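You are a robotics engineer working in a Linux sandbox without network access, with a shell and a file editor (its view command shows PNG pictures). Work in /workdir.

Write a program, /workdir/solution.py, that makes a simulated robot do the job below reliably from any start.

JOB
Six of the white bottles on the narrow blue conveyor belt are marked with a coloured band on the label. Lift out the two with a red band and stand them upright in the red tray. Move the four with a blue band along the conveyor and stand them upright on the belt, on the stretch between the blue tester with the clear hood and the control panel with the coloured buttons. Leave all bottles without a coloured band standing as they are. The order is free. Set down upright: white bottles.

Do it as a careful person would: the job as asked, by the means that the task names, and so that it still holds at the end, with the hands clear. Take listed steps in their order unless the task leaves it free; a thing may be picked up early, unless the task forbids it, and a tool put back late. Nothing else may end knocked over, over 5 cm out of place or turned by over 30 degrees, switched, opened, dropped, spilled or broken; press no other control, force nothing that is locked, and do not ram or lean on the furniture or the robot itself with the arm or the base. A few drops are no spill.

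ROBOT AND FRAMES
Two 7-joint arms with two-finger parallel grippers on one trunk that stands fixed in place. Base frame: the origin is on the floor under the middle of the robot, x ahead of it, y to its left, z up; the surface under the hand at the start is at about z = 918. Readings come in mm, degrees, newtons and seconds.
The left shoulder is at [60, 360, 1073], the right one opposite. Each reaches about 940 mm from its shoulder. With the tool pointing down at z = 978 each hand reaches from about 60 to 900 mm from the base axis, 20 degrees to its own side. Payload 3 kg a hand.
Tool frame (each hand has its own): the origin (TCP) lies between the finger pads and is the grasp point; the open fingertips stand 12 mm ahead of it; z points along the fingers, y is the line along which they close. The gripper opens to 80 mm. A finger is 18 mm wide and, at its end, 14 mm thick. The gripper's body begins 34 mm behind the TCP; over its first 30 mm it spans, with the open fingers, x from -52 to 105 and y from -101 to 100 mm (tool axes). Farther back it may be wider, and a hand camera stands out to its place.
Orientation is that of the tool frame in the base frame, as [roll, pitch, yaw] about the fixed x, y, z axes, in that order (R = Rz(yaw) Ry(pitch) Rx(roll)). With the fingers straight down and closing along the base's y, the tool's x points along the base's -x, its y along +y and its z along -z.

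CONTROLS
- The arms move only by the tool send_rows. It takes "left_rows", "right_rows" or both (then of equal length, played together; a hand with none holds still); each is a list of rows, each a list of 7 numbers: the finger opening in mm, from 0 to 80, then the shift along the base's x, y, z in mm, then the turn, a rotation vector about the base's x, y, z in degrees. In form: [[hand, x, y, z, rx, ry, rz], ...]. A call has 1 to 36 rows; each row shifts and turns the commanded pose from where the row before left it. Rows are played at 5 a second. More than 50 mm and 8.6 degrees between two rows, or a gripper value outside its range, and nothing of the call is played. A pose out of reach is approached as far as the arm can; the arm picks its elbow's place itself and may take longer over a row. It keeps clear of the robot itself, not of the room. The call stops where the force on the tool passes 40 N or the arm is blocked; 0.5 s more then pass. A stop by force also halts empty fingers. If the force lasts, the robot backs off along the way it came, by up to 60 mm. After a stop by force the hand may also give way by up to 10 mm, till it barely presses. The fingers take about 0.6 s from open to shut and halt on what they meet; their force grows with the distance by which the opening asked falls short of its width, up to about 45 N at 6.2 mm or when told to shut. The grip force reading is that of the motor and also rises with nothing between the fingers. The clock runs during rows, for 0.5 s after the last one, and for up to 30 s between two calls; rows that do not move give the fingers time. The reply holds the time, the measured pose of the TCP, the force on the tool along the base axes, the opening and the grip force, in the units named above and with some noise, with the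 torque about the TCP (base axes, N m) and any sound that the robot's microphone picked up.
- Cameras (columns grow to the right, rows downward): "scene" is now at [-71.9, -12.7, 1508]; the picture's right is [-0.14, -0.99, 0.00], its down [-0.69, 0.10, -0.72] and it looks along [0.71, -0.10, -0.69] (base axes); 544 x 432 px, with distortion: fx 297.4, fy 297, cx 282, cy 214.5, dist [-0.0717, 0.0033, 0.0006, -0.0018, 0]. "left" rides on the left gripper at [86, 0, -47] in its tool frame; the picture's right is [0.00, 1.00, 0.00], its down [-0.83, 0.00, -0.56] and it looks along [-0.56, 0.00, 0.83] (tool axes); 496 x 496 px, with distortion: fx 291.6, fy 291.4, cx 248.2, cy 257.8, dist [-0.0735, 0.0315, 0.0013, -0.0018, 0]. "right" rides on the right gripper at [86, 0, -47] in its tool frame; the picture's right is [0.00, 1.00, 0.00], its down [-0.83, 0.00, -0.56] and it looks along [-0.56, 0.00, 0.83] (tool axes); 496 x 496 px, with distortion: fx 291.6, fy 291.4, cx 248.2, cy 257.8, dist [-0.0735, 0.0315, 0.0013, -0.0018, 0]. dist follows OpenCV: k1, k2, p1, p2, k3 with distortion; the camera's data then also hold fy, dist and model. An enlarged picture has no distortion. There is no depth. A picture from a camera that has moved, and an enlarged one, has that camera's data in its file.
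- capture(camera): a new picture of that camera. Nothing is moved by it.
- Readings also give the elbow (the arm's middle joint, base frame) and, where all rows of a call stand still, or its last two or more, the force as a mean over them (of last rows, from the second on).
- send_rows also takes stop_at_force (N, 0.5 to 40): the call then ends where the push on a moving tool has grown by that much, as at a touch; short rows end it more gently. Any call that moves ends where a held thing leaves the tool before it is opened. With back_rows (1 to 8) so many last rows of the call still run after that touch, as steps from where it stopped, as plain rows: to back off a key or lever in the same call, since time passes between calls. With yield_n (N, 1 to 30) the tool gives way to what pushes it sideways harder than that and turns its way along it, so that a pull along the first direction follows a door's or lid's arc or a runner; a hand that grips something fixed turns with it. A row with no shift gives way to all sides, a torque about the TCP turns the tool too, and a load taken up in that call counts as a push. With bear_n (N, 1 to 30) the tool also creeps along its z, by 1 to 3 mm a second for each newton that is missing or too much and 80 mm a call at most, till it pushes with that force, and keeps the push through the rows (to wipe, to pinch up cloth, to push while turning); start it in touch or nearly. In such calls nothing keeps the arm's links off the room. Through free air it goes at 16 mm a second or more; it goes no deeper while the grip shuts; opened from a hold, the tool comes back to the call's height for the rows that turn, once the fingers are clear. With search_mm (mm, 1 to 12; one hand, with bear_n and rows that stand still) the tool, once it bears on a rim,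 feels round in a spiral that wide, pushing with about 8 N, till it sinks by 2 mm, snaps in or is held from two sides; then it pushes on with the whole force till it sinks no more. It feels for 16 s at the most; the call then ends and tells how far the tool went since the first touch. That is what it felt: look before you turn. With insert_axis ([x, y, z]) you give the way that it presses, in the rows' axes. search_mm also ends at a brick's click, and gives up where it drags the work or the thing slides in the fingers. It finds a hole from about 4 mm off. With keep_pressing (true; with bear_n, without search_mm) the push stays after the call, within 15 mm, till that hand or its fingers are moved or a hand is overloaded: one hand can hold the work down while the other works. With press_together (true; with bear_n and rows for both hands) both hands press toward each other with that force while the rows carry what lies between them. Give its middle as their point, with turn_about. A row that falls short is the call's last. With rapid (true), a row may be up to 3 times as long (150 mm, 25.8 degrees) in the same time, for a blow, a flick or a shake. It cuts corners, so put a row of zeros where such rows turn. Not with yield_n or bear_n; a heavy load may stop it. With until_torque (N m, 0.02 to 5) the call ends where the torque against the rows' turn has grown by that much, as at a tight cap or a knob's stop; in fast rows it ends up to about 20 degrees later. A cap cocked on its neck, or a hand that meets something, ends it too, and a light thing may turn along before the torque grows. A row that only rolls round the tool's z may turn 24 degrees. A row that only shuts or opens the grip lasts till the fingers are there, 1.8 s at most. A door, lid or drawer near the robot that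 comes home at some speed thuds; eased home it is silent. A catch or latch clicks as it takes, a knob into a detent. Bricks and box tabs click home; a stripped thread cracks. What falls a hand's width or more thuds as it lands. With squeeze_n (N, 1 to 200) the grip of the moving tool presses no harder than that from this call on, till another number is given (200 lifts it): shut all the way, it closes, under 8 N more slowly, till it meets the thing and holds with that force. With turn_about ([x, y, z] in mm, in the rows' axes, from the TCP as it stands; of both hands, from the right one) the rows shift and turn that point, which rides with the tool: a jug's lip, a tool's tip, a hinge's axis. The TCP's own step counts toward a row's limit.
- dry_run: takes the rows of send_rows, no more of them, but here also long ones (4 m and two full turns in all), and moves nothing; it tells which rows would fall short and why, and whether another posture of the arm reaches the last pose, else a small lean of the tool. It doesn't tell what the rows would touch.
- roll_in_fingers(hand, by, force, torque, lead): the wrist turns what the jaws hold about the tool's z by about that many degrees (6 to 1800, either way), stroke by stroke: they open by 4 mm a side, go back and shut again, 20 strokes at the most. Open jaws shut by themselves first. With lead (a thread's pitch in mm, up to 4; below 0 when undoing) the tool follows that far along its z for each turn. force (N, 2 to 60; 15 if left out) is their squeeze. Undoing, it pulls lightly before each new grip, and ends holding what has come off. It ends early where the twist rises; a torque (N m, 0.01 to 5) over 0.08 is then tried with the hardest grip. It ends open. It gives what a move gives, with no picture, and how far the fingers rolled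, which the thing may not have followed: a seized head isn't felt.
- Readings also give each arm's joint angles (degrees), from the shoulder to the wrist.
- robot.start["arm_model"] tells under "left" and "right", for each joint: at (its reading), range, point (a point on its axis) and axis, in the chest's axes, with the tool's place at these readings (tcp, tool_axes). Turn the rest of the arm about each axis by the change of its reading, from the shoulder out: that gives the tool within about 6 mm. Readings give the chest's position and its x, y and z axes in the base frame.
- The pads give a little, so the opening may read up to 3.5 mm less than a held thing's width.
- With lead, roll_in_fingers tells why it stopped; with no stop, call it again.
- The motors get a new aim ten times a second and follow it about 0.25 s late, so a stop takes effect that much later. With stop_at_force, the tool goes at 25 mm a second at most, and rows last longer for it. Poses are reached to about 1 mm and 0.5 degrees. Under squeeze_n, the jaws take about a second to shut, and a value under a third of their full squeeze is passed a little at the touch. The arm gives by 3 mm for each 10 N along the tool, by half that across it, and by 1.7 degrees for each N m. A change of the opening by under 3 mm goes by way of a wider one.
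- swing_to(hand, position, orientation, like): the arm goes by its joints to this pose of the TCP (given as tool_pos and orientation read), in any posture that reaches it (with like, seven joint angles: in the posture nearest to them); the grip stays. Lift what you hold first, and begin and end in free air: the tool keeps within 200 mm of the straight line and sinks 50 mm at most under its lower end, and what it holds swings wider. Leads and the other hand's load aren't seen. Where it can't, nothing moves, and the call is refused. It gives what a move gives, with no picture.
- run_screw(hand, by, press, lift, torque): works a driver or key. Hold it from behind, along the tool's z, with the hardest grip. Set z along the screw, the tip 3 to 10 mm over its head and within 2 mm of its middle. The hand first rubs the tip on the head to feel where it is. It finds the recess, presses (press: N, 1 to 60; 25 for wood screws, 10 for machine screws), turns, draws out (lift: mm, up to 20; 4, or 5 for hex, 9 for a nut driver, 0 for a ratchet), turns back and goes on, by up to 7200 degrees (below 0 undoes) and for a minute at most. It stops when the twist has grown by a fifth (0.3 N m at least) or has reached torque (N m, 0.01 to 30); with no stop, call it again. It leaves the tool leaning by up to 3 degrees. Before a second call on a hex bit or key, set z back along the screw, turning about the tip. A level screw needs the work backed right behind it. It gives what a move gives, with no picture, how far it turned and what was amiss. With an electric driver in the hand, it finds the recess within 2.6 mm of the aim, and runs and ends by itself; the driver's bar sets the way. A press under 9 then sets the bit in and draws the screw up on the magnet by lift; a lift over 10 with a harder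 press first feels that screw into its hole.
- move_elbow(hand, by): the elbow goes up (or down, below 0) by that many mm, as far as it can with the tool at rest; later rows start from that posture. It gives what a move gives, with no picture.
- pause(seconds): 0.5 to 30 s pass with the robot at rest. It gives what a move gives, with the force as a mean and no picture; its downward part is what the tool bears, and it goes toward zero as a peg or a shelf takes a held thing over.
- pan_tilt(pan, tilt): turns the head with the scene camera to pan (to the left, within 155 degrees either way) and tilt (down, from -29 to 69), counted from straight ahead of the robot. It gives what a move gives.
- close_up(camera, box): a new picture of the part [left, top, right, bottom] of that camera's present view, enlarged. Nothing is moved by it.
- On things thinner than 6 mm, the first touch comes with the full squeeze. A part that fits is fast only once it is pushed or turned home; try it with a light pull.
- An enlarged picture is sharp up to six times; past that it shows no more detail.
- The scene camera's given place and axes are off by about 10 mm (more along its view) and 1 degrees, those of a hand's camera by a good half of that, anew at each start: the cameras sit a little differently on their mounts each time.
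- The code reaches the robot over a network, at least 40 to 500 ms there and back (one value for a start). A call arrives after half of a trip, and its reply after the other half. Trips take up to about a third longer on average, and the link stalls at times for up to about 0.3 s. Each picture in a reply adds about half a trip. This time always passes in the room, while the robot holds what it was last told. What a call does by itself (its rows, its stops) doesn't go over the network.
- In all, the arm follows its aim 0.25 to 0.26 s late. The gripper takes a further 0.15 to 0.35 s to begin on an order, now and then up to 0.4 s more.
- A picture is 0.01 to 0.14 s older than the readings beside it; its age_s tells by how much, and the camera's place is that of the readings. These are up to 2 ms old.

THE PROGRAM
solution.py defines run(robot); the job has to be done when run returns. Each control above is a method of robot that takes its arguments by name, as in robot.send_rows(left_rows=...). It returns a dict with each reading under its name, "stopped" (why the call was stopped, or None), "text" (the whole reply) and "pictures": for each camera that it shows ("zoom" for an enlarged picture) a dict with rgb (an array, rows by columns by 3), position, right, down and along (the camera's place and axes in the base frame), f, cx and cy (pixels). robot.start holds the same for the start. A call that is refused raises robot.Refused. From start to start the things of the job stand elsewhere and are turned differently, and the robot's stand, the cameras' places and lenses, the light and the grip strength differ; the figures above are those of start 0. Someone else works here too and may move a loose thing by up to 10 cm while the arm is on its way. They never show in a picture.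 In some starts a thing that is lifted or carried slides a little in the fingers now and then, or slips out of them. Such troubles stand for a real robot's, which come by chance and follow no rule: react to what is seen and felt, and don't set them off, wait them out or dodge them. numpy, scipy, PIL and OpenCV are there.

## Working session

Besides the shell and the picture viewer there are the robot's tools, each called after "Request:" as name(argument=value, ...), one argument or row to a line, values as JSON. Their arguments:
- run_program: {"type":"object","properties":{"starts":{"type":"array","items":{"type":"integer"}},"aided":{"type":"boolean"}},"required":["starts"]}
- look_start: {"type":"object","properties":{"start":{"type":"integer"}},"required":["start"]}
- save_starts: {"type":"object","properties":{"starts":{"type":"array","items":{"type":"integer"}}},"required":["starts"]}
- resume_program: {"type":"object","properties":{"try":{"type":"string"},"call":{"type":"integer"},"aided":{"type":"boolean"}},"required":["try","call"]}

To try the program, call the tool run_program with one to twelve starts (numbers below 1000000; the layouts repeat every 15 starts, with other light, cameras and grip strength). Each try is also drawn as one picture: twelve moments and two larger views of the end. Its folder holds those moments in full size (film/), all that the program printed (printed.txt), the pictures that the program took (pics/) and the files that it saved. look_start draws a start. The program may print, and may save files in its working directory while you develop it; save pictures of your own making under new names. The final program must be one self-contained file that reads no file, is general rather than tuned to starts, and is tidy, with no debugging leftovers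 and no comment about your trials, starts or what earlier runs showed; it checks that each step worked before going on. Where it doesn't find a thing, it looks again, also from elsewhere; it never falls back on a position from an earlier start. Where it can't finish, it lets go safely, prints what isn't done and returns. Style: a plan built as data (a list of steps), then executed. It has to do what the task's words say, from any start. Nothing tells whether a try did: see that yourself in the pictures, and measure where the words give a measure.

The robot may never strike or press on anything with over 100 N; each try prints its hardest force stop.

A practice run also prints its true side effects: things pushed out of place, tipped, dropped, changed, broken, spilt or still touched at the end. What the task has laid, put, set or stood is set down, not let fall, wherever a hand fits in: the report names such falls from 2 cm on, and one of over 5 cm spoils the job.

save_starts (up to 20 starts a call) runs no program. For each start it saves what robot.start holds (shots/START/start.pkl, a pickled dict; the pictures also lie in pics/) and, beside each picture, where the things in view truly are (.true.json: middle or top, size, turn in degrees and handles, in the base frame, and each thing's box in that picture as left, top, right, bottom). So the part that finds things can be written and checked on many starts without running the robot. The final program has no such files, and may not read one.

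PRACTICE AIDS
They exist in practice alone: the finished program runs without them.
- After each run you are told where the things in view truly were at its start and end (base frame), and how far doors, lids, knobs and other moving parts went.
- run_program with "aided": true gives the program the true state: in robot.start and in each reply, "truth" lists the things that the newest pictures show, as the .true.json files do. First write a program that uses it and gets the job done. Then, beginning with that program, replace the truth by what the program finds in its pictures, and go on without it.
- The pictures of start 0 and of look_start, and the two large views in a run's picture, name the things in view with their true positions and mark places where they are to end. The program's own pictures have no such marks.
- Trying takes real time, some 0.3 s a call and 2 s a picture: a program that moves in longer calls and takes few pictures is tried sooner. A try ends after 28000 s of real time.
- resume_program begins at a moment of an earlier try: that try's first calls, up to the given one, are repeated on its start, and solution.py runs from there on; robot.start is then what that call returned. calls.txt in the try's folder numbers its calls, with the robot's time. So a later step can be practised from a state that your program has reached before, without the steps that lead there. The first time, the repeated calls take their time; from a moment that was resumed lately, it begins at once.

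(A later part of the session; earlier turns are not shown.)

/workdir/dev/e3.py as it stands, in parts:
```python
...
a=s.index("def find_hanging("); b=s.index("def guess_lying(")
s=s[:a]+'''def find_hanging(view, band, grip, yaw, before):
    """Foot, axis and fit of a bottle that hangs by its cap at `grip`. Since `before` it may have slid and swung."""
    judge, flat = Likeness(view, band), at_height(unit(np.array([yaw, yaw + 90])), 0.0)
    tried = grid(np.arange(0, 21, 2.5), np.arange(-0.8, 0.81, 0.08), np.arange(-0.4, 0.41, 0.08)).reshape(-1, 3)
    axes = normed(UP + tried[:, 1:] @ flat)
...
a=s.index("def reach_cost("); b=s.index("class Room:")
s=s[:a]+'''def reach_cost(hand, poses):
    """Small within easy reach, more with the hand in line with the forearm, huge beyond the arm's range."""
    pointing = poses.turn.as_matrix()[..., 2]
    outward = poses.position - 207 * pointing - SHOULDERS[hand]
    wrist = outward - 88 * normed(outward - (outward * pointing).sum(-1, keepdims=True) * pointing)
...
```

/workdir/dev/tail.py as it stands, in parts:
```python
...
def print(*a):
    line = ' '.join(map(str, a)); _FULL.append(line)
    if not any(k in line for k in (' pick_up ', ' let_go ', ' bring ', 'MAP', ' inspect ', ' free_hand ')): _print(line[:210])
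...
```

Request:
run_program(
  starts=[2010,2011,2012,2013,2014,2015,2016,2017,2018,2019,2020,2021],
  aided=false,
)

```text
start 2010: the program ran to its end; ended at 515 s after 262 calls; force stops 0; side effects: none; picture: runs/028_start2010/film.png
truly, at the start (base frame, mm): reject bottle middle [720.0, 178.0, 966.0], turned 90.0 degrees; red reject tray top [249.0, -150.0, 921.0], turned -96.0 degrees; reject bottle middle [714.0, -106.0, 966.0], turned 177.0 degrees; sample bottle middle [723.0, -27.0, 966.0], turned 120.0 degrees; belt's infeed stretch top [720.0, -330.0, 920.0], turned 0.0 degrees; sample bottle middle [720.0, 43.0, 966.0], turned -90.0 degrees; sample bottle middle [720.0, 133.0, 966.0], turned 180.0 degrees; sample bottle middle [720.0, 268.0, 966.0], turned 0.0 degrees; gold cap middle [496.0, 321.0, 1011.0], turned -89.0 degrees; gold cap middle [554.0, 318.0, 1011.0], turned -96.0 degrees; white bottle middle [496.0, 321.0, 968.0], turned -89.0 degrees; gold cap middle [497.0, 401.0, 1011.0], turned -103.0 degrees; white bottle middle [554.0, 318.0, 968.0], turned -96.0 degrees; gold cap middle [615.0, 318.0, 1011.0], turned -113.0 degrees; gold cap middle [555.0, 402.0, 1011.0], turned -70.0 degrees; white bottle middle [497.0, 401.0, 968.0], turned -103.0 degrees
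truly, at the end (base frame, mm): reject bottle middle [254.0, -104.0, 968.0], turned 90.0 degrees; red reject tray top [249.0, -150.0, 921.0], turned -96.0 degrees; reject bottle middle [245.0, -189.0, 968.0], turned 177.0 degrees; sample bottle middle [719.0, -436.0, 966.0], turned 120.0 degrees; belt's infeed stretch top [720.0, -330.0, 920.0], turned 0.0 degrees; sample bottle middle [719.0, -366.0, 966.0], turned -112.0 degrees; sample bottle middle [719.0, -291.0, 966.0], turned 172.0 degrees; sample bottle middle [718.0, -219.0, 966.0], turned 15.0 degrees; gold cap middle [496.0, 478.0, 1011.0], turned -87.0 degrees; start button middle [507.0, -565.0, 982.0], slid to -0.0 (shut 0.0, open 4.0); gold cap middle [497.0, 401.0, 1011.0], turned -103.0 degrees; gold cap middle [554.0, 482.0, 1011.0], turned -112.0 degrees; stop button middle [507.0, -630.0, 982.0], slid to -0.0 (shut 0.0, open 4.0); white bottle middle [496.0, 478.0, 968.0], turned -87.0 degrees; gold cap middle [555.0, 402.0, 1011.0], turned -70.0 degrees; jog button middle [507.0, -695.0, 982.0], slid to -0.0 (shut 0.0, open 4.0)
truly, parts that move: test button slides from 0 (shut) to 4 (open) mm: -0 at the start, -0 to -0 on the way, -0 at the end; start button slides from 0 (shut) to 4 (open) mm: -0 at the start, -0 to -0 on the way, -0 at the end; stop button slides from 0 (shut) to 4 (open) mm: -0 at the start, -0 to -0 on the way, -0 at the end; jog button slides from 0 (shut) to 4 (open) mm: -0 at the start, -0 to -0 on the way, -0 at the end; tester hood turns from 0 (shut) to 95 (open) degrees: -0 at the start, -0 to -0 on the way, -0 at the end; speed dial turns from 0 (shut) to 90 (open) degrees: 45 at the start, 45 to 45 on the way, 45 at the end; stop gate turns from 0 (shut) to 90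 (open) degrees: 0 at the start, 0 to 0 on the way, 0 at the end; direction switch turns from 0 (shut) to 90 (open) degrees: 0 at the start, 0 to 0 on the way, 0 at the end

start 2011: the program ran to its end; ended at 462 s after 298 calls; force stops 0; side effects: none; picture: runs/028_start2011/film.png
truly, at the start (base frame, mm): reject bottle middle [770.0, 228.0, 966.0], turned 90.0 degrees; red reject tray top [305.0, -207.0, 921.0], turned -107.0 degrees; reject bottle middle [770.0, 48.0, 966.0], turned 0.0 degrees; sample bottle middle [762.0, -19.0, 966.0], turned -100.0 degrees; belt's infeed stretch top [770.0, -280.0, 920.0], turned 0.0 degrees; sample bottle middle [770.0, 93.0, 966.0], turned -90.0 degrees; sample bottle middle [770.0, 183.0, 966.0], turned 180.0 degrees; sample bottle middle [770.0, 318.0, 966.0], turned 0.0 degrees; gold cap middle [546.0, 371.0, 1011.0], turned -89.0 degrees; gold cap middle [604.0, 368.0, 1011.0], turned -96.0 degrees; white bottle middle [546.0, 371.0, 968.0], turned -89.0 degrees; gold cap middle [665.0, 368.0, 1011.0], turned -113.0 degrees; gold cap middle [762.0, -19.0, 1009.0], turned -100.0 degrees; gold cap middle [547.0, 451.0, 1011.0], turned -103.0 degrees; white bottle middle [604.0, 368.0, 968.0], turned -96.0 degrees; start button middle [557.0, -515.0, 982.0], slid to -0.0 (shut 0.0, open 4.0)
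truly, at the end (base frame, mm): reject bottle middle [319.0, -166.0, 968.0], turned 90.0 degrees; red reject tray top [305.0, -207.0, 921.0], turned -107.0 degrees; reject bottle middle [295.0, -247.0, 968.0], turned 6.0 degrees; sample bottle middle [769.0, -385.0, 966.0], turned -137.0 degrees; belt's infeed stretch top [770.0, -280.0, 920.0], turned 0.0 degrees; sample bottle middle [771.0, -313.0, 966.0], turned -68.0 degrees; sample bottle middle [770.0, -241.0, 966.0], turned 157.0 degrees; sample bottle middle [771.0, -167.0, 966.0], turned 30.0 degrees; gold cap middle [546.0, 528.0, 1011.0], turned -87.0 degrees; gold cap middle [547.0, 451.0, 1011.0], turned -103.0 degrees; start button middle [557.0, -515.0, 982.0], slid to -0.0 (shut 0.0, open 4.0); stop button middle [557.0, -580.0, 982.0], slid to -0.0 (shut 0.0, open 4.0); white bottle middle [546.0, 528.0, 968.0], turned -87.0 degrees; gold cap middle [546.0, 371.0, 1011.0], turned -89.0 degrees; gold cap middle [604.0, 532.0, 1011.0], turned -112.0 degrees; jog button middle [557.0, -645.0, 982.0], slid to -0.0 (shut 0.0, open 4.0)
truly, parts that move: start button slides from 0 (shut) to 4 (open) mm: -0 at the start, -0 to -0 on the way, -0 at the end; stop button slides from 0 (shut) to 4 (open) mm: -0 at the start, -0 to -0 on the way, -0 at the end; jog button slides from 0 (shut) to 4 (open) mm: -0 at the start, -0 to -0 on the way, -0 at the end; test button slides from 0 (shut) to 4 (open) mm: -0 at the start, -0 to -0 on the way, -0 at the end; speed dial turns from 0 (shut) to 90 (open) degrees: 45 at the start, 45 to 45 on the way, 45 at the end; stop gate turns from 0 (shut) to 90 (open) degrees: 0 at the start, 0 to 0 on the way, 0 at the end; direction switch turns from 0 (shut) to 90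 (open) degrees: 0 at the start, 0 to 0 on the way, 0 at the end; tester hood turns from 0 (shut) to 95 (open) degrees: -0 at the start, -0 to -0 on the way, -0 at the end

start 2012: the program ran to its end; ended at 481 s after 317 calls; force stops 0; side effects: none; picture: runs/028_start2012/film.png
truly, at the start (base frame, mm): reject bottle middle [720.0, 178.0, 966.0], turned 90.0 degrees; red reject tray top [474.0, -369.0, 921.0], turned -152.0 degrees; reject bottle middle [720.0, -2.0, 966.0], turned 0.0 degrees; sample bottle middle [714.0, -66.0, 966.0], turned 7.0 degrees; belt's infeed stretch top [720.0, -330.0, 920.0], turned 0.0 degrees; sample bottle middle [720.0, 43.0, 966.0], turned -90.0 degrees; sample bottle middle [720.0, 133.0, 966.0], turned 180.0 degrees; sample bottle middle [720.0, 268.0, 966.0], turned 0.0 degrees; gold cap middle [554.0, 318.0, 1011.0], turned -96.0 degrees; gold cap middle [615.0, 318.0, 1011.0], turned -113.0 degrees; gold cap middle [496.0, 321.0, 1011.0], turned -89.0 degrees; gold cap middle [722.0, 222.0, 1009.0], turned -63.0 degrees; gold cap middle [720.0, 178.0, 1009.0], turned 90.0 degrees; white bottle middle [554.0, 318.0, 968.0], turned -96.0 degrees; gold cap middle [720.0, 268.0, 1009.0], turned 0.0 degrees; white bottle middle [615.0, 318.0, 968.0], turned -113.0 degrees
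truly, at the end (base frame, mm): reject bottle middle [517.0, -348.0, 968.0], turned 92.0 degrees; red reject tray top [474.0, -369.0, 921.0], turned -152.0 degrees; reject bottle middle [443.0, -389.0, 968.0], turned 17.0 degrees; sample bottle middle [719.0, -438.0, 966.0], turned -38.0 degrees; belt's infeed stretch top [720.0, -330.0, 920.0], turned 0.0 degrees; sample bottle middle [718.0, -364.0, 966.0], turned -113.0 degrees; sample bottle middle [719.0, -290.0, 966.0], turned 150.0 degrees; sample bottle middle [721.0, -218.0, 966.0], turned 7.0 degrees; gold cap middle [496.0, 478.0, 1011.0], turned -87.0 degrees; gold cap middle [443.0, -389.0, 1011.0], turned 17.0 degrees; start button middle [507.0, -565.0, 982.0], slid to -0.0 (shut 0.0, open 4.0); gold cap middle [497.0, 401.0, 1011.0], turned -103.0 degrees; stop button middle [507.0, -630.0, 982.0], slid to -0.0 (shut 0.0, open 4.0); gold cap middle [554.0, 482.0, 1011.0], turned -112.0 degrees; white bottle middle [496.0, 478.0, 968.0], turned -87.0 degrees; jog button middle [507.0, -695.0, 982.0], slid to -0.0 (shut 0.0, open 4.0)
truly, parts that move: speed dial turns from 0 (shut) to 90 (open) degrees: 45 at the start, 45 to 45 on the way, 45 at the end; start button slides from 0 (shut) to 4 (open) mm: -0 at the start, -0 to -0 on the way, -0 at the end; stop button slides from 0 (shut) to 4 (open) mm: -0 at the start, -0 to -0 on the way, -0 at the end; jog button slides from 0 (shut) to 4 (open) mm: -0 at the start, -0 to -0 on the way, -0 at the end; test button slides from 0 (shut) to 4 (open) mm: -0 at the start, -0 to -0 on the way, -0 at the end; stop gate turns from 0 (shut) to 90 (open) degrees: 0 at the start, 0 to 0 on the way, 0 at the end; direction switch turns from 0 (shut) to 90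 (open) degrees: 0 at the start, 0 to 0 on the way, 0 at the end; tester hood turns from 0 (shut) to 95 (open) degrees: -0 at the start, -0 to -0 on the way, -0 at the end

start 2013: the program ran to its end; ended at 442 s after 279 calls; force stops 0; side effects: none; picture: runs/028_start2013/film.png
truly, at the start (base frame, mm): reject bottle middle [770.0, 228.0, 966.0], turned 90.0 degrees; red reject tray top [369.0, 6.0, 921.0], turned 87.0 degrees; reject bottle middle [699.0, 42.0, 964.0], turned -180.0 degrees; sample bottle middle [723.0, -30.0, 964.0], turned 179.0 degrees; belt's infeed stretch top [770.0, -280.0, 920.0], turned 0.0 degrees; sample bottle middle [783.0, 75.0, 966.0], turned -2.0 degrees; sample bottle middle [770.0, 183.0, 966.0], turned 180.0 degrees; sample bottle middle [770.0, 318.0, 966.0], turned 0.0 degrees; gold cap middle [546.0, 371.0, 1011.0], turned -89.0 degrees; gold cap middle [604.0, 368.0, 1011.0], turned -96.0 degrees; white bottle middle [546.0, 371.0, 968.0], turned -89.0 degrees; gold cap middle [547.0, 451.0, 1011.0], turned -103.0 degrees; gold cap middle [723.0, -30.0, 1007.0], turned 179.0 degrees; white bottle middle [604.0, 368.0, 968.0], turned -96.0 degrees; gold cap middle [665.0, 368.0, 1011.0], turned -113.0 degrees; gold cap middle [605.0, 452.0, 1011.0], turned -70.0 degrees
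truly, at the end (base frame, mm): reject bottle middle [365.0, -38.0, 968.0], turned 90.0 degrees; red reject tray top [369.0, 6.0, 921.0], turned 87.0 degrees; reject bottle middle [371.0, 47.0, 968.0], turned 180.0 degrees; sample bottle middle [769.0, -388.0, 966.0], turned 179.0 degrees; belt's infeed stretch top [770.0, -280.0, 920.0], turned 0.0 degrees; sample bottle middle [770.0, -313.0, 966.0], turned -1.0 degrees; sample bottle middle [769.0, -242.0, 966.0], turned 157.0 degrees; sample bottle middle [769.0, -169.0, 966.0], turned 52.0 degrees; gold cap middle [546.0, 528.0, 1011.0], turned -87.0 degrees; gold cap middle [547.0, 451.0, 1011.0], turned -103.0 degrees; start button middle [557.0, -515.0, 982.0], slid to -0.0 (shut 0.0, open 4.0); stop button middle [557.0, -580.0, 982.0], slid to -0.0 (shut 0.0, open 4.0); white bottle middle [546.0, 528.0, 968.0], turned -87.0 degrees; gold cap middle [546.0, 371.0, 1011.0], turned -89.0 degrees; gold cap middle [604.0, 532.0, 1011.0], turned -112.0 degrees; jog button middle [557.0, -645.0, 982.0], slid to -0.0 (shut 0.0, open 4.0)
truly, parts that move: start button slides from 0 (shut) to 4 (open) mm: -0 at the start, -0 to -0 on the way, -0 at the end; stop button slides from 0 (shut) to 4 (open) mm: -0 at the start, -0 to -0 on the way, -0 at the end; jog button slides from 0 (shut) to 4 (open) mm: -0 at the start, -0 to -0 on the way, -0 at the end; test button slides from 0 (shut) to 4 (open) mm: -0 at the start, -0 to -0 on the way, -0 at the end; speed dial turns from 0 (shut) to 90 (open) degrees: 45 at the start, 45 to 45 on the way, 45 at the end; stop gate turns from 0 (shut) to 90 (open) degrees: 0 at the start, 0 to 0 on the way, 0 at the end; direction switch turns from 0 (shut) to 90 (open)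 degrees: 0 at the start, 0 to 0 on the way, 0 at the end; tester hood turns from 0 (shut) to 95 (open) degrees: -0 at the start, -0 to -0 on the way, -0 at the end

start 2014: the program ran to its end; ended at 432 s after 282 calls; force stops 0; side effects: none; picture: runs/028_start2014/film.png
truly, at the start (base frame, mm): reject bottle middle [770.0, 228.0, 966.0], turned 90.0 degrees; red reject tray top [320.0, 17.0, 921.0], turned 154.0 degrees; reject bottle middle [779.0, 34.0, 966.0], turned -38.0 degrees; sample bottle middle [772.0, -47.0, 966.0], turned 138.0 degrees; belt's infeed stretch top [770.0, -280.0, 920.0], turned 0.0 degrees; sample bottle middle [770.0, 93.0, 966.0], turned -90.0 degrees; sample bottle middle [770.0, 183.0, 966.0], turned 180.0 degrees; sample bottle middle [770.0, 318.0, 966.0], turned 0.0 degrees; gold cap middle [546.0, 371.0, 1011.0], turned -89.0 degrees; gold cap middle [604.0, 368.0, 1011.0], turned -96.0 degrees; gold cap middle [665.0, 368.0, 1011.0], turned -113.0 degrees; gold cap middle [547.0, 451.0, 1011.0], turned -103.0 degrees; gold cap middle [605.0, 452.0, 1011.0], turned -70.0 degrees; white bottle middle [546.0, 371.0, 968.0], turned -89.0 degrees; white bottle middle [604.0, 368.0, 968.0], turned -96.0 degrees; gold cap middle [666.0, 450.0, 1011.0], turned -90.0 degrees
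truly, at the end (base frame, mm): reject bottle middle [359.0, -1.0, 968.0], turned 90.0 degrees; reject bottle middle [283.0, 33.0, 968.0], turned -8.0 degrees; sample bottle middle [770.0, -386.0, 966.0], turned 131.0 degrees; belt's infeed stretch top [770.0, -280.0, 920.0], turned 0.0 degrees; sample bottle middle [770.0, -313.0, 966.0], turned -76.0 degrees; sample bottle middle [771.0, -240.0, 966.0], turned -158.0 degrees; sample bottle middle [769.0, -169.0, 966.0], turned 67.0 degrees; gold cap middle [546.0, 528.0, 1011.0], turned -87.0 degrees; gold cap middle [547.0, 451.0, 1011.0], turned -103.0 degrees; start button middle [557.0, -515.0, 982.0], slid to -0.0 (shut 0.0, open 4.0); stop button middle [557.0, -580.0, 982.0], slid to -0.0 (shut 0.0, open 4.0); white bottle middle [546.0, 528.0, 968.0], turned -87.0 degrees; gold cap middle [604.0, 532.0, 1011.0], turned -112.0 degrees; gold cap middle [546.0, 371.0, 1011.0], turned -89.0 degrees; jog button middle [557.0, -645.0, 982.0], slid to -0.0 (shut 0.0, open 4.0); white bottle middle [547.0, 451.0, 968.0], turned -103.0 degrees
truly, parts that move: test button slides from 0 (shut) to 4 (open) mm: -0 at the start, -0 to -0 on the way, -0 at the end; start button slides from 0 (shut) to 4 (open) mm: -0 at the start, -0 to -0 on the way, -0 at the end; stop button slides from 0 (shut) to 4 (open) mm: -0 at the start, -0 to -0 on the way, -0 at the end; jog button slides from 0 (shut) to 4 (open) mm: -0 at the start, -0 to -0 on the way, -0 at the end; tester hood turns from 0 (shut) to 95 (open) degrees: -0 at the start, -0 to -0 on the way, -0 at the end; speed dial turns from 0 (shut) to 90 (open) degrees: 45 at the start, 45 to 45 on the way, 45 at the end; stop gate turns from 0 (shut) to 90 (open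) degrees: 0 at the start, 0 to 0 on the way, 0 at the end; direction switch turns from 0 (shut) to 90 (open) degrees: 0 at the start, 0 to 0 on the way, 0 at the end

start 2015: the program ran to its end; ended at 384 s after 253 calls; force stops 0; side effects: none; picture: runs/028_start2015/film.png
truly, at the start (base frame, mm): reject bottle middle [770.0, 128.0, 966.0], turned 90.0 degrees; red reject tray top [392.0, -265.0, 921.0], turned 38.0 degrees; reject bottle middle [777.0, -77.0, 966.0], turned -21.0 degrees; sample bottle middle [771.0, -156.0, 966.0], turned -147.0 degrees; belt's infeed stretch top [770.0, -380.0, 920.0], turned 0.0 degrees; sample bottle middle [770.0, -7.0, 966.0], turned -90.0 degrees; sample bottle middle [770.0, 83.0, 966.0], turned 180.0 degrees; sample bottle middle [770.0, 218.0, 966.0], turned 0.0 degrees; gold cap middle [546.0, 428.0, 1011.0], turned -87.0 degrees; white bottle middle [546.0, 428.0, 968.0], turned -87.0 degrees; batch record sheet middle [600.0, 585.0, 918.0], its own corners [[547.0, 659.0, 918.0], [548.0, 511.0, 918.0], [652.0, 511.0, 918.0], [652.0, 659.0, 918.0]], 100% lying open; gold cap middle [604.0, 432.0, 1011.0], turned -112.0 degrees; gold cap middle [771.0, -156.0, 1009.0], turned -147.0 degrees; white bottle middle [604.0, 432.0, 968.0], turned -112.0 degrees; gold cap middle [547.0, 351.0, 1011.0], turned -103.0 degrees; white bottle middle [547.0, 351.0, 968.0], turned -103.0 degrees
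truly, at the end (base frame, mm): reject bottle middle [429.0, -242.0, 968.0], turned 90.0 degrees; red reject tray top [392.0, -265.0, 921.0], turned 38.0 degrees; reject bottle middle [360.0, -290.0, 968.0], turned 77.0 degrees; sample bottle middle [769.0, -486.0, 966.0], turned -147.0 degrees; belt's infeed stretch top [770.0, -380.0, 920.0], turned 0.0 degrees; sample bottle middle [768.0, -413.0, 966.0], turned -113.0 degrees; sample bottle middle [771.0, -341.0, 966.0], turned 142.0 degrees; sample bottle middle [769.0, -267.0, 966.0], turned 45.0 degrees; gold cap middle [546.0, 428.0, 1011.0], turned -87.0 degrees; gold cap middle [360.0, -290.0, 1011.0], turned 77.0 degrees; start button middle [557.0, -615.0, 982.0], slid to -0.0 (shut 0.0, open 4.0); white bottle middle [546.0, 428.0, 968.0], turned -87.0 degrees; gold cap middle [547.0, 351.0, 1011.0], turned -103.0 degrees; stop button middle [557.0, -680.0, 982.0], slid to -0.0 (shut 0.0, open 4.0); gold cap middle [604.0, 432.0, 1011.0], turned -112.0 degrees; gold cap middle [429.0, -242.0, 1011.0], turned 90.0 degrees
truly, parts that move: start button slides from 0 (shut) to 4 (open) mm: -0 at the start, -0 to -0 on the way, -0 at the end; stop button slides from 0 (shut) to 4 (open) mm: -0 at the start, -0 to -0 on the way, -0 at the end; jog button slides from 0 (shut) to 4 (open) mm: -0 at the start, -0 to -0 on the way, -0 at the end; test button slides from 0 (shut) to 4 (open) mm: -0 at the start, -0 to -0 on the way, -0 at the end; speed dial turns from 0 (shut) to 90 (open) degrees: 45 at the start, 45 to 45 on the way, 45 at the end; stop gate turns from 0 (shut) to 90 (open) degrees: 0 at the start, 0 to 0 on the way, 0 at the end; direction switch turns from 0 (shut) to 90 (open) degrees: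 0 at the start, 0 to 0 on the way, 0 at the end; tester hood turns from 0 (shut) to 95 (open) degrees: -0 at the start, -0 to -0 on the way, -0 at the end

start 2016: the program ran to its end; ended at 413 s after 280 calls; force stops 0; side effects: none; picture: runs/028_start2016/film.png
truly, at the start (base frame, mm): reject bottle middle [770.0, 178.0, 966.0], turned 90.0 degrees; red reject tray top [610.0, -197.0, 921.0], turned -73.0 degrees; reject bottle middle [711.0, -31.0, 964.0], turned -135.0 degrees; sample bottle middle [771.0, -59.0, 966.0], turned -104.0 degrees; belt's infeed stretch top [770.0, -330.0, 920.0], turned 0.0 degrees; sample bottle middle [770.0, 43.0, 966.0], turned -90.0 degrees; sample bottle middle [770.0, 133.0, 966.0], turned 180.0 degrees; sample bottle middle [770.0, 268.0, 966.0], turned 0.0 degrees; gold cap middle [546.0, 321.0, 1011.0], turned -89.0 degrees; gold cap middle [604.0, 318.0, 1011.0], turned -96.0 degrees; gold cap middle [665.0, 318.0, 1011.0], turned -113.0 degrees; red reject tray middle [610.0, -197.0, 935.0], turned -73.0 degrees; white bottle middle [546.0, 321.0, 968.0], turned -89.0 degrees; white bottle middle [604.0, 318.0, 968.0], turned -96.0 degrees; white bottle middle [665.0, 318.0, 968.0], turned -113.0 degrees; gold cap middle [547.0, 401.0, 1011.0], turned -103.0 degrees
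truly, at the end (base frame, mm): reject bottle middle [628.0, -239.0, 968.0], turned 90.0 degrees; red reject tray top [610.0, -197.0, 921.0], turned -73.0 degrees; reject bottle middle [602.0, -156.0, 968.0], turned -135.0 degrees; sample bottle middle [770.0, -435.0, 966.0], turned -112.0 degrees; belt's infeed stretch top [770.0, -330.0, 920.0], turned 0.0 degrees; sample bottle middle [770.0, -364.0, 966.0], turned 172.0 degrees; sample bottle middle [771.0, -292.0, 966.0], turned -172.0 degrees; sample bottle middle [769.0, -219.0, 966.0], turned 22.0 degrees; gold cap middle [546.0, 478.0, 1011.0], turned -87.0 degrees; start button middle [557.0, -565.0, 982.0], slid to -0.0 (shut 0.0, open 4.0); gold cap middle [547.0, 401.0, 1011.0], turned -103.0 degrees; stop button middle [557.0, -630.0, 982.0], slid to -0.0 (shut 0.0, open 4.0); white bottle middle [546.0, 478.0, 968.0], turned -87.0 degrees; gold cap middle [604.0, 482.0, 1011.0], turned -112.0 degrees; jog button middle [557.0, -695.0, 982.0], slid to -0.0 (shut 0.0, open 4.0); white bottle middle [547.0, 401.0, 968.0], turned -103.0 degrees
truly, parts that move: start button slides from 0 (shut) to 4 (open) mm: -0 at the start, -0 to -0 on the way, -0 at the end; stop button slides from 0 (shut) to 4 (open) mm: -0 at the start, -0 to -0 on the way, -0 at the end; jog button slides from 0 (shut) to 4 (open) mm: -0 at the start, -0 to -0 on the way, -0 at the end; test button slides from 0 (shut) to 4 (open) mm: -0 at the start, -0 to -0 on the way, -0 at the end; speed dial turns from 0 (shut) to 90 (open) degrees: 45 at the start, 45 to 45 on the way, 45 at the end; stop gate turns from 0 (shut) to 90 (open) degrees: 0 at the start, 0 to 0 on the way, 0 at the end; direction switch turns from 0 (shut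) to 90 (open) degrees: 0 at the start, 0 to 0 on the way, 0 at the end; tester hood turns from 0 (shut) to 95 (open) degrees: -0 at the start, -0 to -0 on the way, -0 at the end

start 2017: the program ran to its end; ended at 408 s after 274 calls; force stops 0; side effects: none; picture: runs/028_start2017/film.png
truly, at the start (base frame, mm): reject bottle middle [770.0, 278.0, 966.0], turned 90.0 degrees; red reject tray top [509.0, -115.0, 921.0], turned 124.0 degrees; reject bottle middle [709.0, 98.0, 964.0], turned 60.0 degrees; sample bottle middle [775.0, -5.0, 966.0], turned 57.0 degrees; belt's infeed stretch top [770.0, -230.0, 920.0], turned 0.0 degrees; sample bottle middle [770.0, 143.0, 966.0], turned -90.0 degrees; sample bottle middle [770.0, 233.0, 966.0], turned 180.0 degrees; sample bottle middle [770.0, 368.0, 966.0], turned 0.0 degrees; gold cap middle [604.0, 418.0, 1011.0], turned -96.0 degrees; gold cap middle [546.0, 421.0, 1011.0], turned -89.0 degrees; gold cap middle [665.0, 418.0, 1011.0], turned -113.0 degrees; white bottle middle [604.0, 418.0, 968.0], turned -96.0 degrees; white bottle middle [546.0, 421.0, 968.0], turned -89.0 degrees; white bottle middle [665.0, 418.0, 968.0], turned -113.0 degrees; gold cap middle [772.0, 322.0, 1009.0], turned -63.0 degrees; gold cap middle [770.0, 278.0, 1009.0], turned 90.0 degrees
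truly, at the end (base frame, mm): reject bottle middle [539.0, -145.0, 968.0], turned 91.0 degrees; red reject tray top [509.0, -115.0, 921.0], turned 123.0 degrees; reject bottle middle [492.0, -76.0, 968.0], turned 60.0 degrees; sample bottle middle [766.0, -338.0, 966.0], turned 42.0 degrees; belt's infeed stretch top [770.0, -230.0, 920.0], turned 0.0 degrees; sample bottle middle [768.0, -265.0, 966.0], turned -76.0 degrees; sample bottle middle [769.0, -192.0, 966.0], turned -180.0 degrees; sample bottle middle [770.0, -119.0, 966.0], turned 30.0 degrees; gold cap middle [546.0, 578.0, 1011.0], turned -87.0 degrees; gold cap middle [547.0, 501.0, 1011.0], turned -103.0 degrees; gold cap middle [546.0, 421.0, 1011.0], turned -89.0 degrees; stop button middle [557.0, -530.0, 982.0], slid to -0.0 (shut 0.0, open 4.0); jog button middle [557.0, -595.0, 982.0], slid to -0.0 (shut 0.0, open 4.0); white bottle middle [546.0, 578.0, 968.0], turned -87.0 degrees; start button middle [557.0, -465.0, 982.0], slid to -0.0 (shut 0.0, open 4.0); white bottle middle [547.0, 501.0, 968.0], turned -103.0 degrees
truly, parts that move: stop button slides from 0 (shut) to 4 (open) mm: -0 at the start, -0 to -0 on the way, -0 at the end; jog button slides from 0 (shut) to 4 (open) mm: -0 at the start, -0 to -0 on the way, -0 at the end; start button slides from 0 (shut) to 4 (open) mm: -0 at the start, -0 to -0 on the way, -0 at the end; test button slides from 0 (shut) to 4 (open) mm: -0 at the start, -0 to -0 on the way, -0 at the end; tester hood turns from 0 (shut) to 95 (open) degrees: -0 at the start, -0 to -0 on the way, -0 at the end; speed dial turns from 0 (shut) to 90 (open) degrees: 45 at the start, 45 to 45 on the way, 45 at the end; stop gate turns from 0 (shut) to 90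 (open) degrees: 0 at the start, 0 to 0 on the way, 0 at the end; direction switch turns from 0 (shut) to 90 (open) degrees: 0 at the start, 0 to 0 on the way, 0 at the end

start 2018: the program ran to its end; ended at 594 s after 317 calls; force stops 0; side effects: none; picture: runs/028_start2018/film.png
truly, at the start (base frame, mm): reject bottle middle [770.0, 278.0, 966.0], turned 90.0 degrees; red reject tray top [437.0, 98.0, 921.0], turned -13.0 degrees; reject bottle middle [709.0, 29.0, 964.0], turned 97.0 degrees; sample bottle middle [831.0, 125.0, 964.0], turned 111.0 degrees; belt's infeed stretch top [770.0, -230.0, 920.0], turned 0.0 degrees; sample bottle middle [770.0, 143.0, 966.0], turned -90.0 degrees; sample bottle middle [770.0, 233.0, 966.0], turned 180.0 degrees; sample bottle middle [770.0, 368.0, 966.0], turned 0.0 degrees; gold cap middle [546.0, 421.0, 1011.0], turned -89.0 degrees; gold cap middle [709.0, 29.0, 1007.0], turned 97.0 degrees; gold cap middle [604.0, 418.0, 1011.0], turned -96.0 degrees; white bottle middle [546.0, 421.0, 968.0], turned -89.0 degrees; gold cap middle [547.0, 501.0, 1011.0], turned -103.0 degrees; white bottle middle [604.0, 418.0, 968.0], turned -96.0 degrees; gold cap middle [665.0, 418.0, 1011.0], turned -113.0 degrees; gold cap middle [605.0, 502.0, 1011.0], turned -70.0 degrees
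truly, at the end (base frame, mm): reject bottle middle [479.0, 84.0, 968.0], turned 90.0 degrees; reject bottle middle [398.0, 105.0, 968.0], turned 97.0 degrees; sample bottle middle [769.0, -265.0, 966.0], turned 142.0 degrees; belt's infeed stretch top [770.0, -230.0, 920.0], turned 0.0 degrees; sample bottle middle [772.0, -338.0, 966.0], turned -90.0 degrees; sample bottle middle [771.0, -192.0, 966.0], turned 180.0 degrees; sample bottle middle [770.0, -120.0, 966.0], turned 49.0 degrees; gold cap middle [546.0, 578.0, 1011.0], turned -87.0 degrees; gold cap middle [547.0, 501.0, 1011.0], turned -103.0 degrees; gold cap middle [546.0, 421.0, 1011.0], turned -89.0 degrees; stop button middle [557.0, -530.0, 982.0], slid to -0.0 (shut 0.0, open 4.0); jog button middle [557.0, -595.0, 982.0], slid to -0.0 (shut 0.0, open 4.0); white bottle middle [546.0, 578.0, 968.0], turned -87.0 degrees; white bottle middle [547.0, 501.0, 968.0], turned -103.0 degrees; start button middle [557.0, -465.0, 982.0], slid to -0.0 (shut 0.0, open 4.0); gold cap middle [605.0, 502.0, 1011.0], turned -70.0 degrees
truly, parts that move: stop button slides from 0 (shut) to 4 (open) mm: -0 at the start, -0 to -0 on the way, -0 at the end; jog button slides from 0 (shut) to 4 (open) mm: -0 at the start, -0 to -0 on the way, -0 at the end; start button slides from 0 (shut) to 4 (open) mm: -0 at the start, -0 to -0 on the way, -0 at the end; test button slides from 0 (shut) to 4 (open) mm: -0 at the start, -0 to -0 on the way, -0 at the end; speed dial turns from 0 (shut) to 90 (open) degrees: 45 at the start, 45 to 45 on the way, 45 at the end; stop gate turns from 0 (shut) to 90 (open) degrees: 0 at the start, 0 to 0 on the way, 0 at the end; direction switch turns from 0 (shut) to 90 (open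) degrees: 0 at the start, 0 to 0 on the way, 0 at the end; left table drawer slides from 0 (shut) to 300 (open) mm: 0 at the start, 0 to 0 on the way, 0 at the end

start 2019: the program ran to its end; ended at 568 s after 290 calls; force stops 0; side effects: none; picture: runs/028_start2019/film.png
truly, at the start (base frame, mm): reject bottle middle [770.0, 228.0, 966.0], turned 90.0 degrees; red reject tray top [443.0, -228.0, 921.0], turned 54.0 degrees; reject bottle middle [713.0, 62.0, 964.0], turned -20.0 degrees; sample bottle middle [819.0, -12.0, 964.0], turned -175.0 degrees; belt's infeed stretch top [770.0, -280.0, 920.0], turned 0.0 degrees; sample bottle middle [770.0, 93.0, 966.0], turned -90.0 degrees; sample bottle middle [770.0, 183.0, 966.0], turned 180.0 degrees; sample bottle middle [770.0, 318.0, 966.0], turned 0.0 degrees; gold cap middle [546.0, 371.0, 1011.0], turned -89.0 degrees; gold cap middle [604.0, 368.0, 1011.0], turned -96.0 degrees; gold cap middle [665.0, 368.0, 1011.0], turned -113.0 degrees; gold cap middle [547.0, 451.0, 1011.0], turned -103.0 degrees; white bottle middle [546.0, 371.0, 968.0], turned -89.0 degrees; white bottle middle [604.0, 368.0, 968.0], turned -96.0 degrees; gold cap middle [605.0, 452.0, 1011.0], turned -70.0 degrees; white bottle middle [665.0, 368.0, 968.0], turned -113.0 degrees
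truly, at the end (base frame, mm): reject bottle middle [475.0, -198.0, 968.0], turned 90.0 degrees; red reject tray top [443.0, -228.0, 921.0], turned 54.0 degrees; reject bottle middle [426.0, -267.0, 968.0], turned -20.0 degrees; sample bottle middle [770.0, -387.0, 966.0], turned 147.0 degrees; belt's infeed stretch top [770.0, -280.0, 920.0], turned 0.0 degrees; sample bottle middle [770.0, -314.0, 966.0], turned -112.0 degrees; sample bottle middle [772.0, -242.0, 966.0], turned -165.0 degrees; sample bottle middle [771.0, -167.0, 966.0], turned 46.0 degrees; gold cap middle [546.0, 528.0, 1011.0], turned -87.0 degrees; gold cap middle [547.0, 451.0, 1011.0], turned -103.0 degrees; start button middle [557.0, -515.0, 982.0], slid to -0.0 (shut 0.0, open 4.0); stop button middle [557.0, -580.0, 982.0], slid to -0.0 (shut 0.0, open 4.0); white bottle middle [546.0, 528.0, 968.0], turned -87.0 degrees; gold cap middle [546.0, 371.0, 1011.0], turned -89.0 degrees; gold cap middle [604.0, 532.0, 1011.0], turned -112.0 degrees; jog button middle [557.0, -645.0, 982.0], slid to -0.0 (shut 0.0, open 4.0)
truly, parts that move: start button slides from 0 (shut) to 4 (open) mm: -0 at the start, -0 to -0 on the way, -0 at the end; stop button slides from 0 (shut) to 4 (open) mm: -0 at the start, -0 to -0 on the way, -0 at the end; jog button slides from 0 (shut) to 4 (open) mm: -0 at the start, -0 to -0 on the way, -0 at the end; test button slides from 0 (shut) to 4 (open) mm: -0 at the start, -0 to -0 on the way, -0 at the end; speed dial turns from 0 (shut) to 90 (open) degrees: 45 at the start, 45 to 45 on the way, 45 at the end; stop gate turns from 0 (shut) to 90 (open) degrees: 0 at the start, 0 to 0 on the way, 0 at the end; direction switch turns from 0 (shut) to 90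 (open) degrees: 0 at the start, 0 to 0 on the way, 0 at the end; counter reset button slides from 0 (shut) to 4 (open) mm: -0 at the start, -0 to -0 on the way, -0 at the end

start 2020: the program ran to its end; ended at 452 s after 295 calls; force stops 0; side effects: none; picture: runs/028_start2020/film.png
truly, at the start (base frame, mm): reject bottle middle [820.0, 228.0, 966.0], turned 90.0 degrees; red reject tray top [550.0, -183.0, 921.0], turned 25.0 degrees; reject bottle middle [773.0, 59.0, 964.0], turned 82.0 degrees; sample bottle middle [820.0, -52.0, 966.0], turned -39.0 degrees; belt's infeed stretch top [820.0, -280.0, 920.0], turned 0.0 degrees; sample bottle middle [820.0, 93.0, 966.0], turned -90.0 degrees; sample bottle middle [820.0, 183.0, 966.0], turned 180.0 degrees; sample bottle middle [820.0, 318.0, 966.0], turned 0.0 degrees; gold cap middle [596.0, 371.0, 1011.0], turned -89.0 degrees; gold cap middle [654.0, 368.0, 1011.0], turned -96.0 degrees; gold cap middle [597.0, 451.0, 1011.0], turned -103.0 degrees; white bottle middle [596.0, 371.0, 968.0], turned -89.0 degrees; gold cap middle [655.0, 452.0, 1011.0], turned -70.0 degrees; white bottle middle [654.0, 368.0, 968.0], turned -96.0 degrees; white bottle middle [597.0, 451.0, 968.0], turned -103.0 degrees; gold cap middle [715.0, 368.0, 1011.0], turned -113.0 degrees
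truly, at the end (base frame, mm): reject bottle middle [590.0, -169.0, 968.0], turned 90.0 degrees; red reject tray top [550.0, -183.0, 921.0], turned 25.0 degrees; reject bottle middle [515.0, -203.0, 968.0], turned 82.0 degrees; sample bottle middle [820.0, -386.0, 966.0], turned -53.0 degrees; belt's infeed stretch top [820.0, -280.0, 920.0], turned 0.0 degrees; sample bottle middle [821.0, -314.0, 966.0], turned -83.0 degrees; sample bottle middle [822.0, -241.0, 966.0], turned 157.0 degrees; sample bottle middle [821.0, -168.0, 966.0], turned 15.0 degrees; gold cap middle [596.0, 528.0, 1011.0], turned -87.0 degrees; gold cap middle [597.0, 451.0, 1011.0], turned -103.0 degrees; start button middle [607.0, -515.0, 982.0], slid to -0.0 (shut 0.0, open 4.0); stop button middle [607.0, -580.0, 982.0], slid to -0.0 (shut 0.0, open 4.0); white bottle middle [596.0, 528.0, 968.0], turned -87.0 degrees; gold cap middle [596.0, 371.0, 1011.0], turned -89.0 degrees; jog button middle [607.0, -645.0, 982.0], slid to -0.0 (shut 0.0, open 4.0); white bottle middle [597.0, 451.0, 968.0], turned -103.0 degrees
truly, parts that move: start button slides from 0 (shut) to 4 (open) mm: -0 at the start, -0 to -0 on the way, -0 at the end; stop button slides from 0 (shut) to 4 (open) mm: -0 at the start, -0 to -0 on the way, -0 at the end; jog button slides from 0 (shut) to 4 (open) mm: -0 at the start, -0 to -0 on the way, -0 at the end; test button slides from 0 (shut) to 4 (open) mm: -0 at the start, -0 to -0 on the way, -0 at the end; speed dial turns from 0 (shut) to 90 (open) degrees: 45 at the start, 45 to 45 on the way, 45 at the end; stop gate turns from 0 (shut) to 90 (open) degrees: 0 at the start, 0 to 0 on the way, 0 at the end; direction switch turns from 0 (shut) to 90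 (open) degrees: 0 at the start, 0 to 0 on the way, 0 at the end; tester hood turns from 0 (shut) to 95 (open) degrees: -0 at the start, -0 to -0 on the way, -0 at the end

start 2021: the program ran to its end; ended at 525 s after 331 calls; force stops 0; side effects: none; picture: runs/028_start2021/film.png
truly, at the start (base frame, mm): reject bottle middle [770.0, 228.0, 966.0], turned 90.0 degrees; red reject tray top [471.0, -73.0, 921.0], turned 96.0 degrees; reject bottle middle [770.0, 48.0, 966.0], turned 0.0 degrees; sample bottle middle [780.0, -34.0, 966.0], turned 28.0 degrees; belt's infeed stretch top [770.0, -280.0, 920.0], turned 0.0 degrees; sample bottle middle [770.0, 93.0, 966.0], turned -90.0 degrees; sample bottle middle [770.0, 183.0, 966.0], turned 180.0 degrees; sample bottle middle [770.0, 318.0, 966.0], turned 0.0 degrees; gold cap middle [546.0, 371.0, 1011.0], turned -89.0 degrees; gold cap middle [604.0, 368.0, 1011.0], turned -96.0 degrees; gold cap middle [665.0, 368.0, 1011.0], turned -113.0 degrees; gold cap middle [547.0, 451.0, 1011.0], turned -103.0 degrees; white bottle middle [546.0, 371.0, 968.0], turned -89.0 degrees; gold cap middle [605.0, 452.0, 1011.0], turned -70.0 degrees; white bottle middle [604.0, 368.0, 968.0], turned -96.0 degrees; gold cap middle [666.0, 450.0, 1011.0], turned -90.0 degrees
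truly, at the end (base frame, mm): reject bottle middle [481.0, -114.0, 968.0], turned 90.0 degrees; red reject tray top [471.0, -73.0, 921.0], turned 96.0 degrees; reject bottle middle [468.0, -31.0, 968.0], turned 7.0 degrees; sample bottle middle [768.0, -388.0, 966.0], turned -175.0 degrees; belt's infeed stretch top [770.0, -280.0, 920.0], turned 0.0 degrees; sample bottle middle [770.0, -313.0, 966.0], turned -90.0 degrees; sample bottle middle [770.0, -240.0, 966.0], turned 172.0 degrees; sample bottle middle [770.0, -168.0, 966.0], turned 59.0 degrees; gold cap middle [546.0, 528.0, 1011.0], turned -87.0 degrees; gold cap middle [547.0, 451.0, 1011.0], turned -103.0 degrees; start button middle [557.0, -515.0, 982.0], slid to -0.0 (shut 0.0, open 4.0); stop button middle [557.0, -580.0, 982.0], slid to -0.0 (shut 0.0, open 4.0); white bottle middle [546.0, 528.0, 968.0], turned -87.0 degrees; gold cap middle [604.0, 532.0, 1011.0], turned -112.0 degrees; gold cap middle [546.0, 371.0, 1011.0], turned -89.0 degrees; jog button middle [557.0, -645.0, 982.0], slid to -0.0 (shut 0.0, open 4.0)
truly, parts that move: start button slides from 0 (shut) to 4 (open) mm: -0 at the start, -0 to -0 on the way, -0 at the end; stop button slides from 0 (shut) to 4 (open) mm: -0 at the start, -0 to -0 on the way, -0 at the end; jog button slides from 0 (shut) to 4 (open) mm: -0 at the start, -0 to -0 on the way, -0 at the end; test button slides from 0 (shut) to 4 (open) mm: -0 at the start, -0 to -0 on the way, -0 at the end; speed dial turns from 0 (shut) to 90 (open) degrees: 45 at the start, 45 to 45 on the way, 45 at the end; stop gate turns from 0 (shut) to 90 (open) degrees: 0 at the start, 0 to 0 on the way, 0 at the end; direction switch turns from 0 (shut) to 90 (open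) degrees: 0 at the start, 0 to 0 on the way, 0 at the end; tester hood turns from 0 (shut) to 95 (open) degrees: -0 at the start, -0 to -0 on the way, -0 at the end
bring: right arm stopped in row 1 (right hand): the held thing left the tool; the commanded pose is now the measured one
```

View /workdir/runs/028_start2021/film.png

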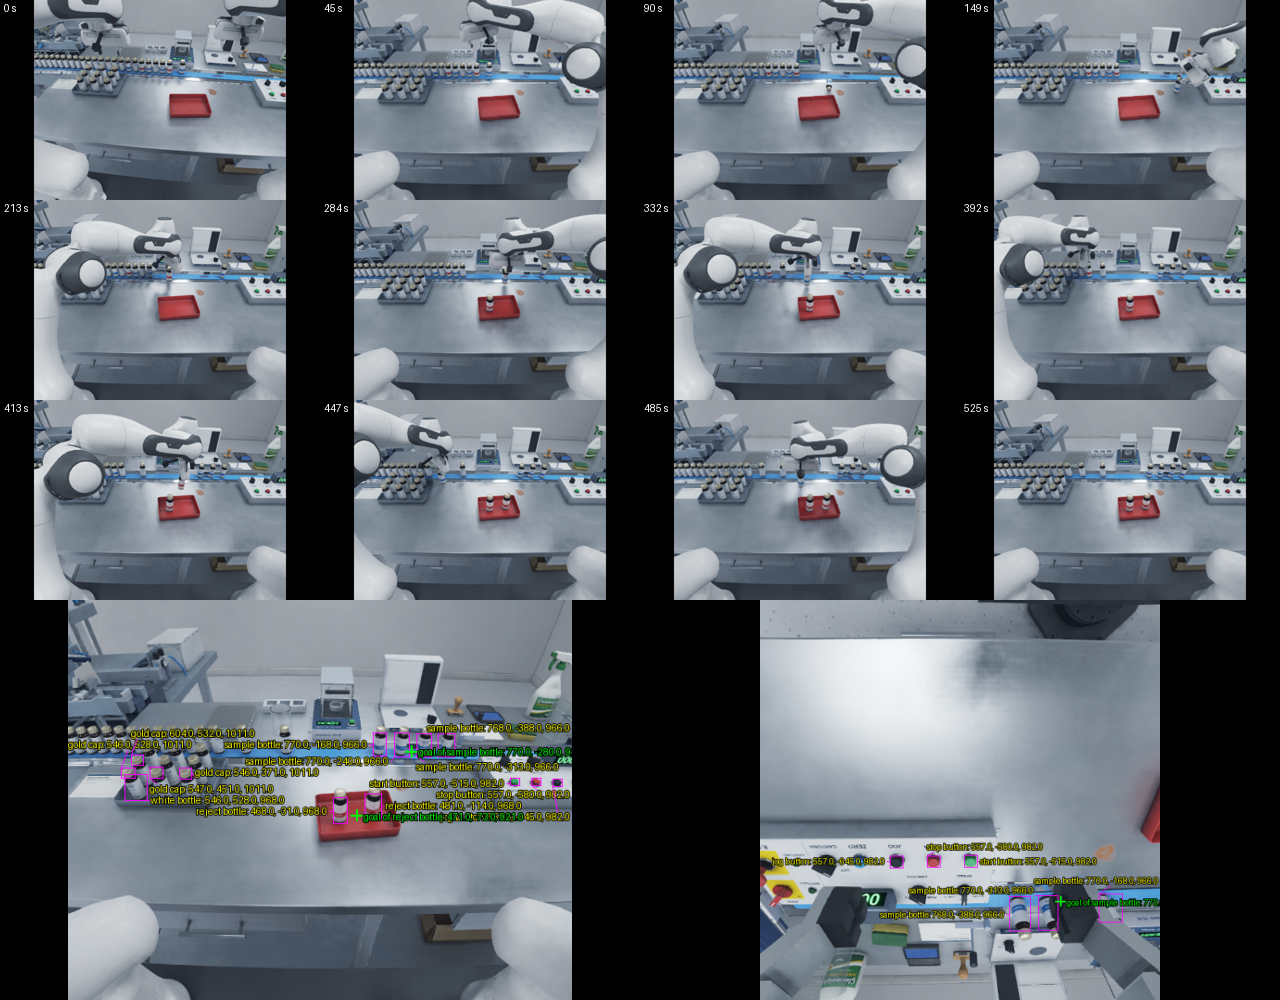

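```bash
cd /workdir && ls runs/028_start2021 runs/028_start2021/film && for d in runs/028_*; do echo "$d: $(cat $d/printed.txt | tr '\n' '|')"; done; head -c 1500 runs/028_start2021/calls.txt
```

```text
runs/028_start2021:
calls.txt
film
film.png
pics
printed.txt
solution.py

runs/028_start2021/film:
00_0s.png
01_45s.png
02_90s.png
03_149s.png
04_213s.png
05_284s.png
06_332s.png
07_392s.png
08_413s.png
09_447s.png
10_485s.png
11_525s.png
runs/028_start2010: 
runs/028_start2011: 
runs/028_start2012: 
runs/028_start2013: 
runs/028_start2014: 
runs/028_start2015: 
runs/028_start2016: 
runs/028_start2017: 
runs/028_start2018: 
runs/028_start2019: 
runs/028_start2020: 
runs/028_start2021: bring: right arm stopped in row 1 (right hand): the held thing left the tool; the commanded pose is now the measured one|
1 2.6 s send_rows
2 4.1 s swing_to
3 7.3 s send_rows
4 8.8 s swing_to
5 10.0 s pan_tilt
6 10.2 s capture
7 10.6 s close_up
8 11.1 s close_up
9 16.0 s send_rows
10 16.1 s capture
11 18.8 s send_rows
12 18.9 s capture
13 21.6 s send_rows
14 21.7 s capture
15 24.2 s send_rows
16 24.3 s capture
17 28.6 s send_rows
18 34.1 s send_rows
19 34.2 s capture
20 39.3 s send_rows
21 44.5 s send_rows
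22 44.7 s capture
23 49.6 s send_rows
24 55.3 s send_rows
25 55.4 s capture
26 57.9 s send_rows
27 58.0 s capture
28 63.2 s send_rows
29 63.3 s capture
30 66.0 s send_rows
31 66.1 s capture
32 67.0 s capture
33 71.7 s send_rows
34 71.8 s close_up
35 72.2 s capture
36 72.7 s dry_run
37 74.1 s send_rows
38 75.9 s send_rows
39 77.6 s send_rows
40 79.2 s send_rows
41 82.2 s send_rows
42 82.3 s capture
43 83.3 s dry_run
44 84.1 s send_rows
45 85.7 s send_rows
46 87.4 s send_rows
47 89.6 s send_rows
48 89.7 s capture
49 92.4 s send_rows
50 92.5 s capture
51 95.7 s send_rows
52 95.8 s capture
53 97.6 s dry_run
54 102.2 s send_rows
55 102.3 s capture
56 102.6 s dry_run
57 104.7 s send_rows
58 106.5 s send_rows
59 107.3 s send_rows
60 109.1 s send_rows
61 110.6 s send_rows
62 116.6 s send_rows
63 118.7 s send_rows
64 120.3 s send_rows
65 123.4 s send_rows
66 128.1 s send_rows
67 128.2 s capture
68 131.4 s send_rows
69 131.5 s capture
70 133.3 s dry_run
71 136.6 s send_rows
72 136.7 s capture
73 137.0 s dry_run
74 138.8 s send_rows
75 140.6 s send_rows
76 142.3 s send_rows
77 143.8 s send_rows
78 148.8 
```

```bash
cd /workdir && cat > dev/ends.py <<'E'
import sys,glob
from PIL import Image, ImageDraw
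ds=sorted(glob.glob('runs/%s_*'%sys.argv[1])); ims=[]
for d in ds:
    im=Image.open(sorted(glob.glob(d+'/film/*.png'))[-1]).convert('RGB'); w,h=im.size
    im=im.crop((0,int(h*.17),w,int(h*.75))); ImageDraw.Draw(im).text((4,4),d[5:],fill=(255,0,0)); ims.append(im)
w,h=ims[0].size; M=Image.new('RGB',(3*w,((len(ims)+2)//3)*h))
for i,im in enumerate(ims): M.paste(im,(i%3*w,i//3*h))
M.save('dev/a.png'); print(M.size)
E
python3 dev/ends.py 028
```

```text
(1920, 928)
```

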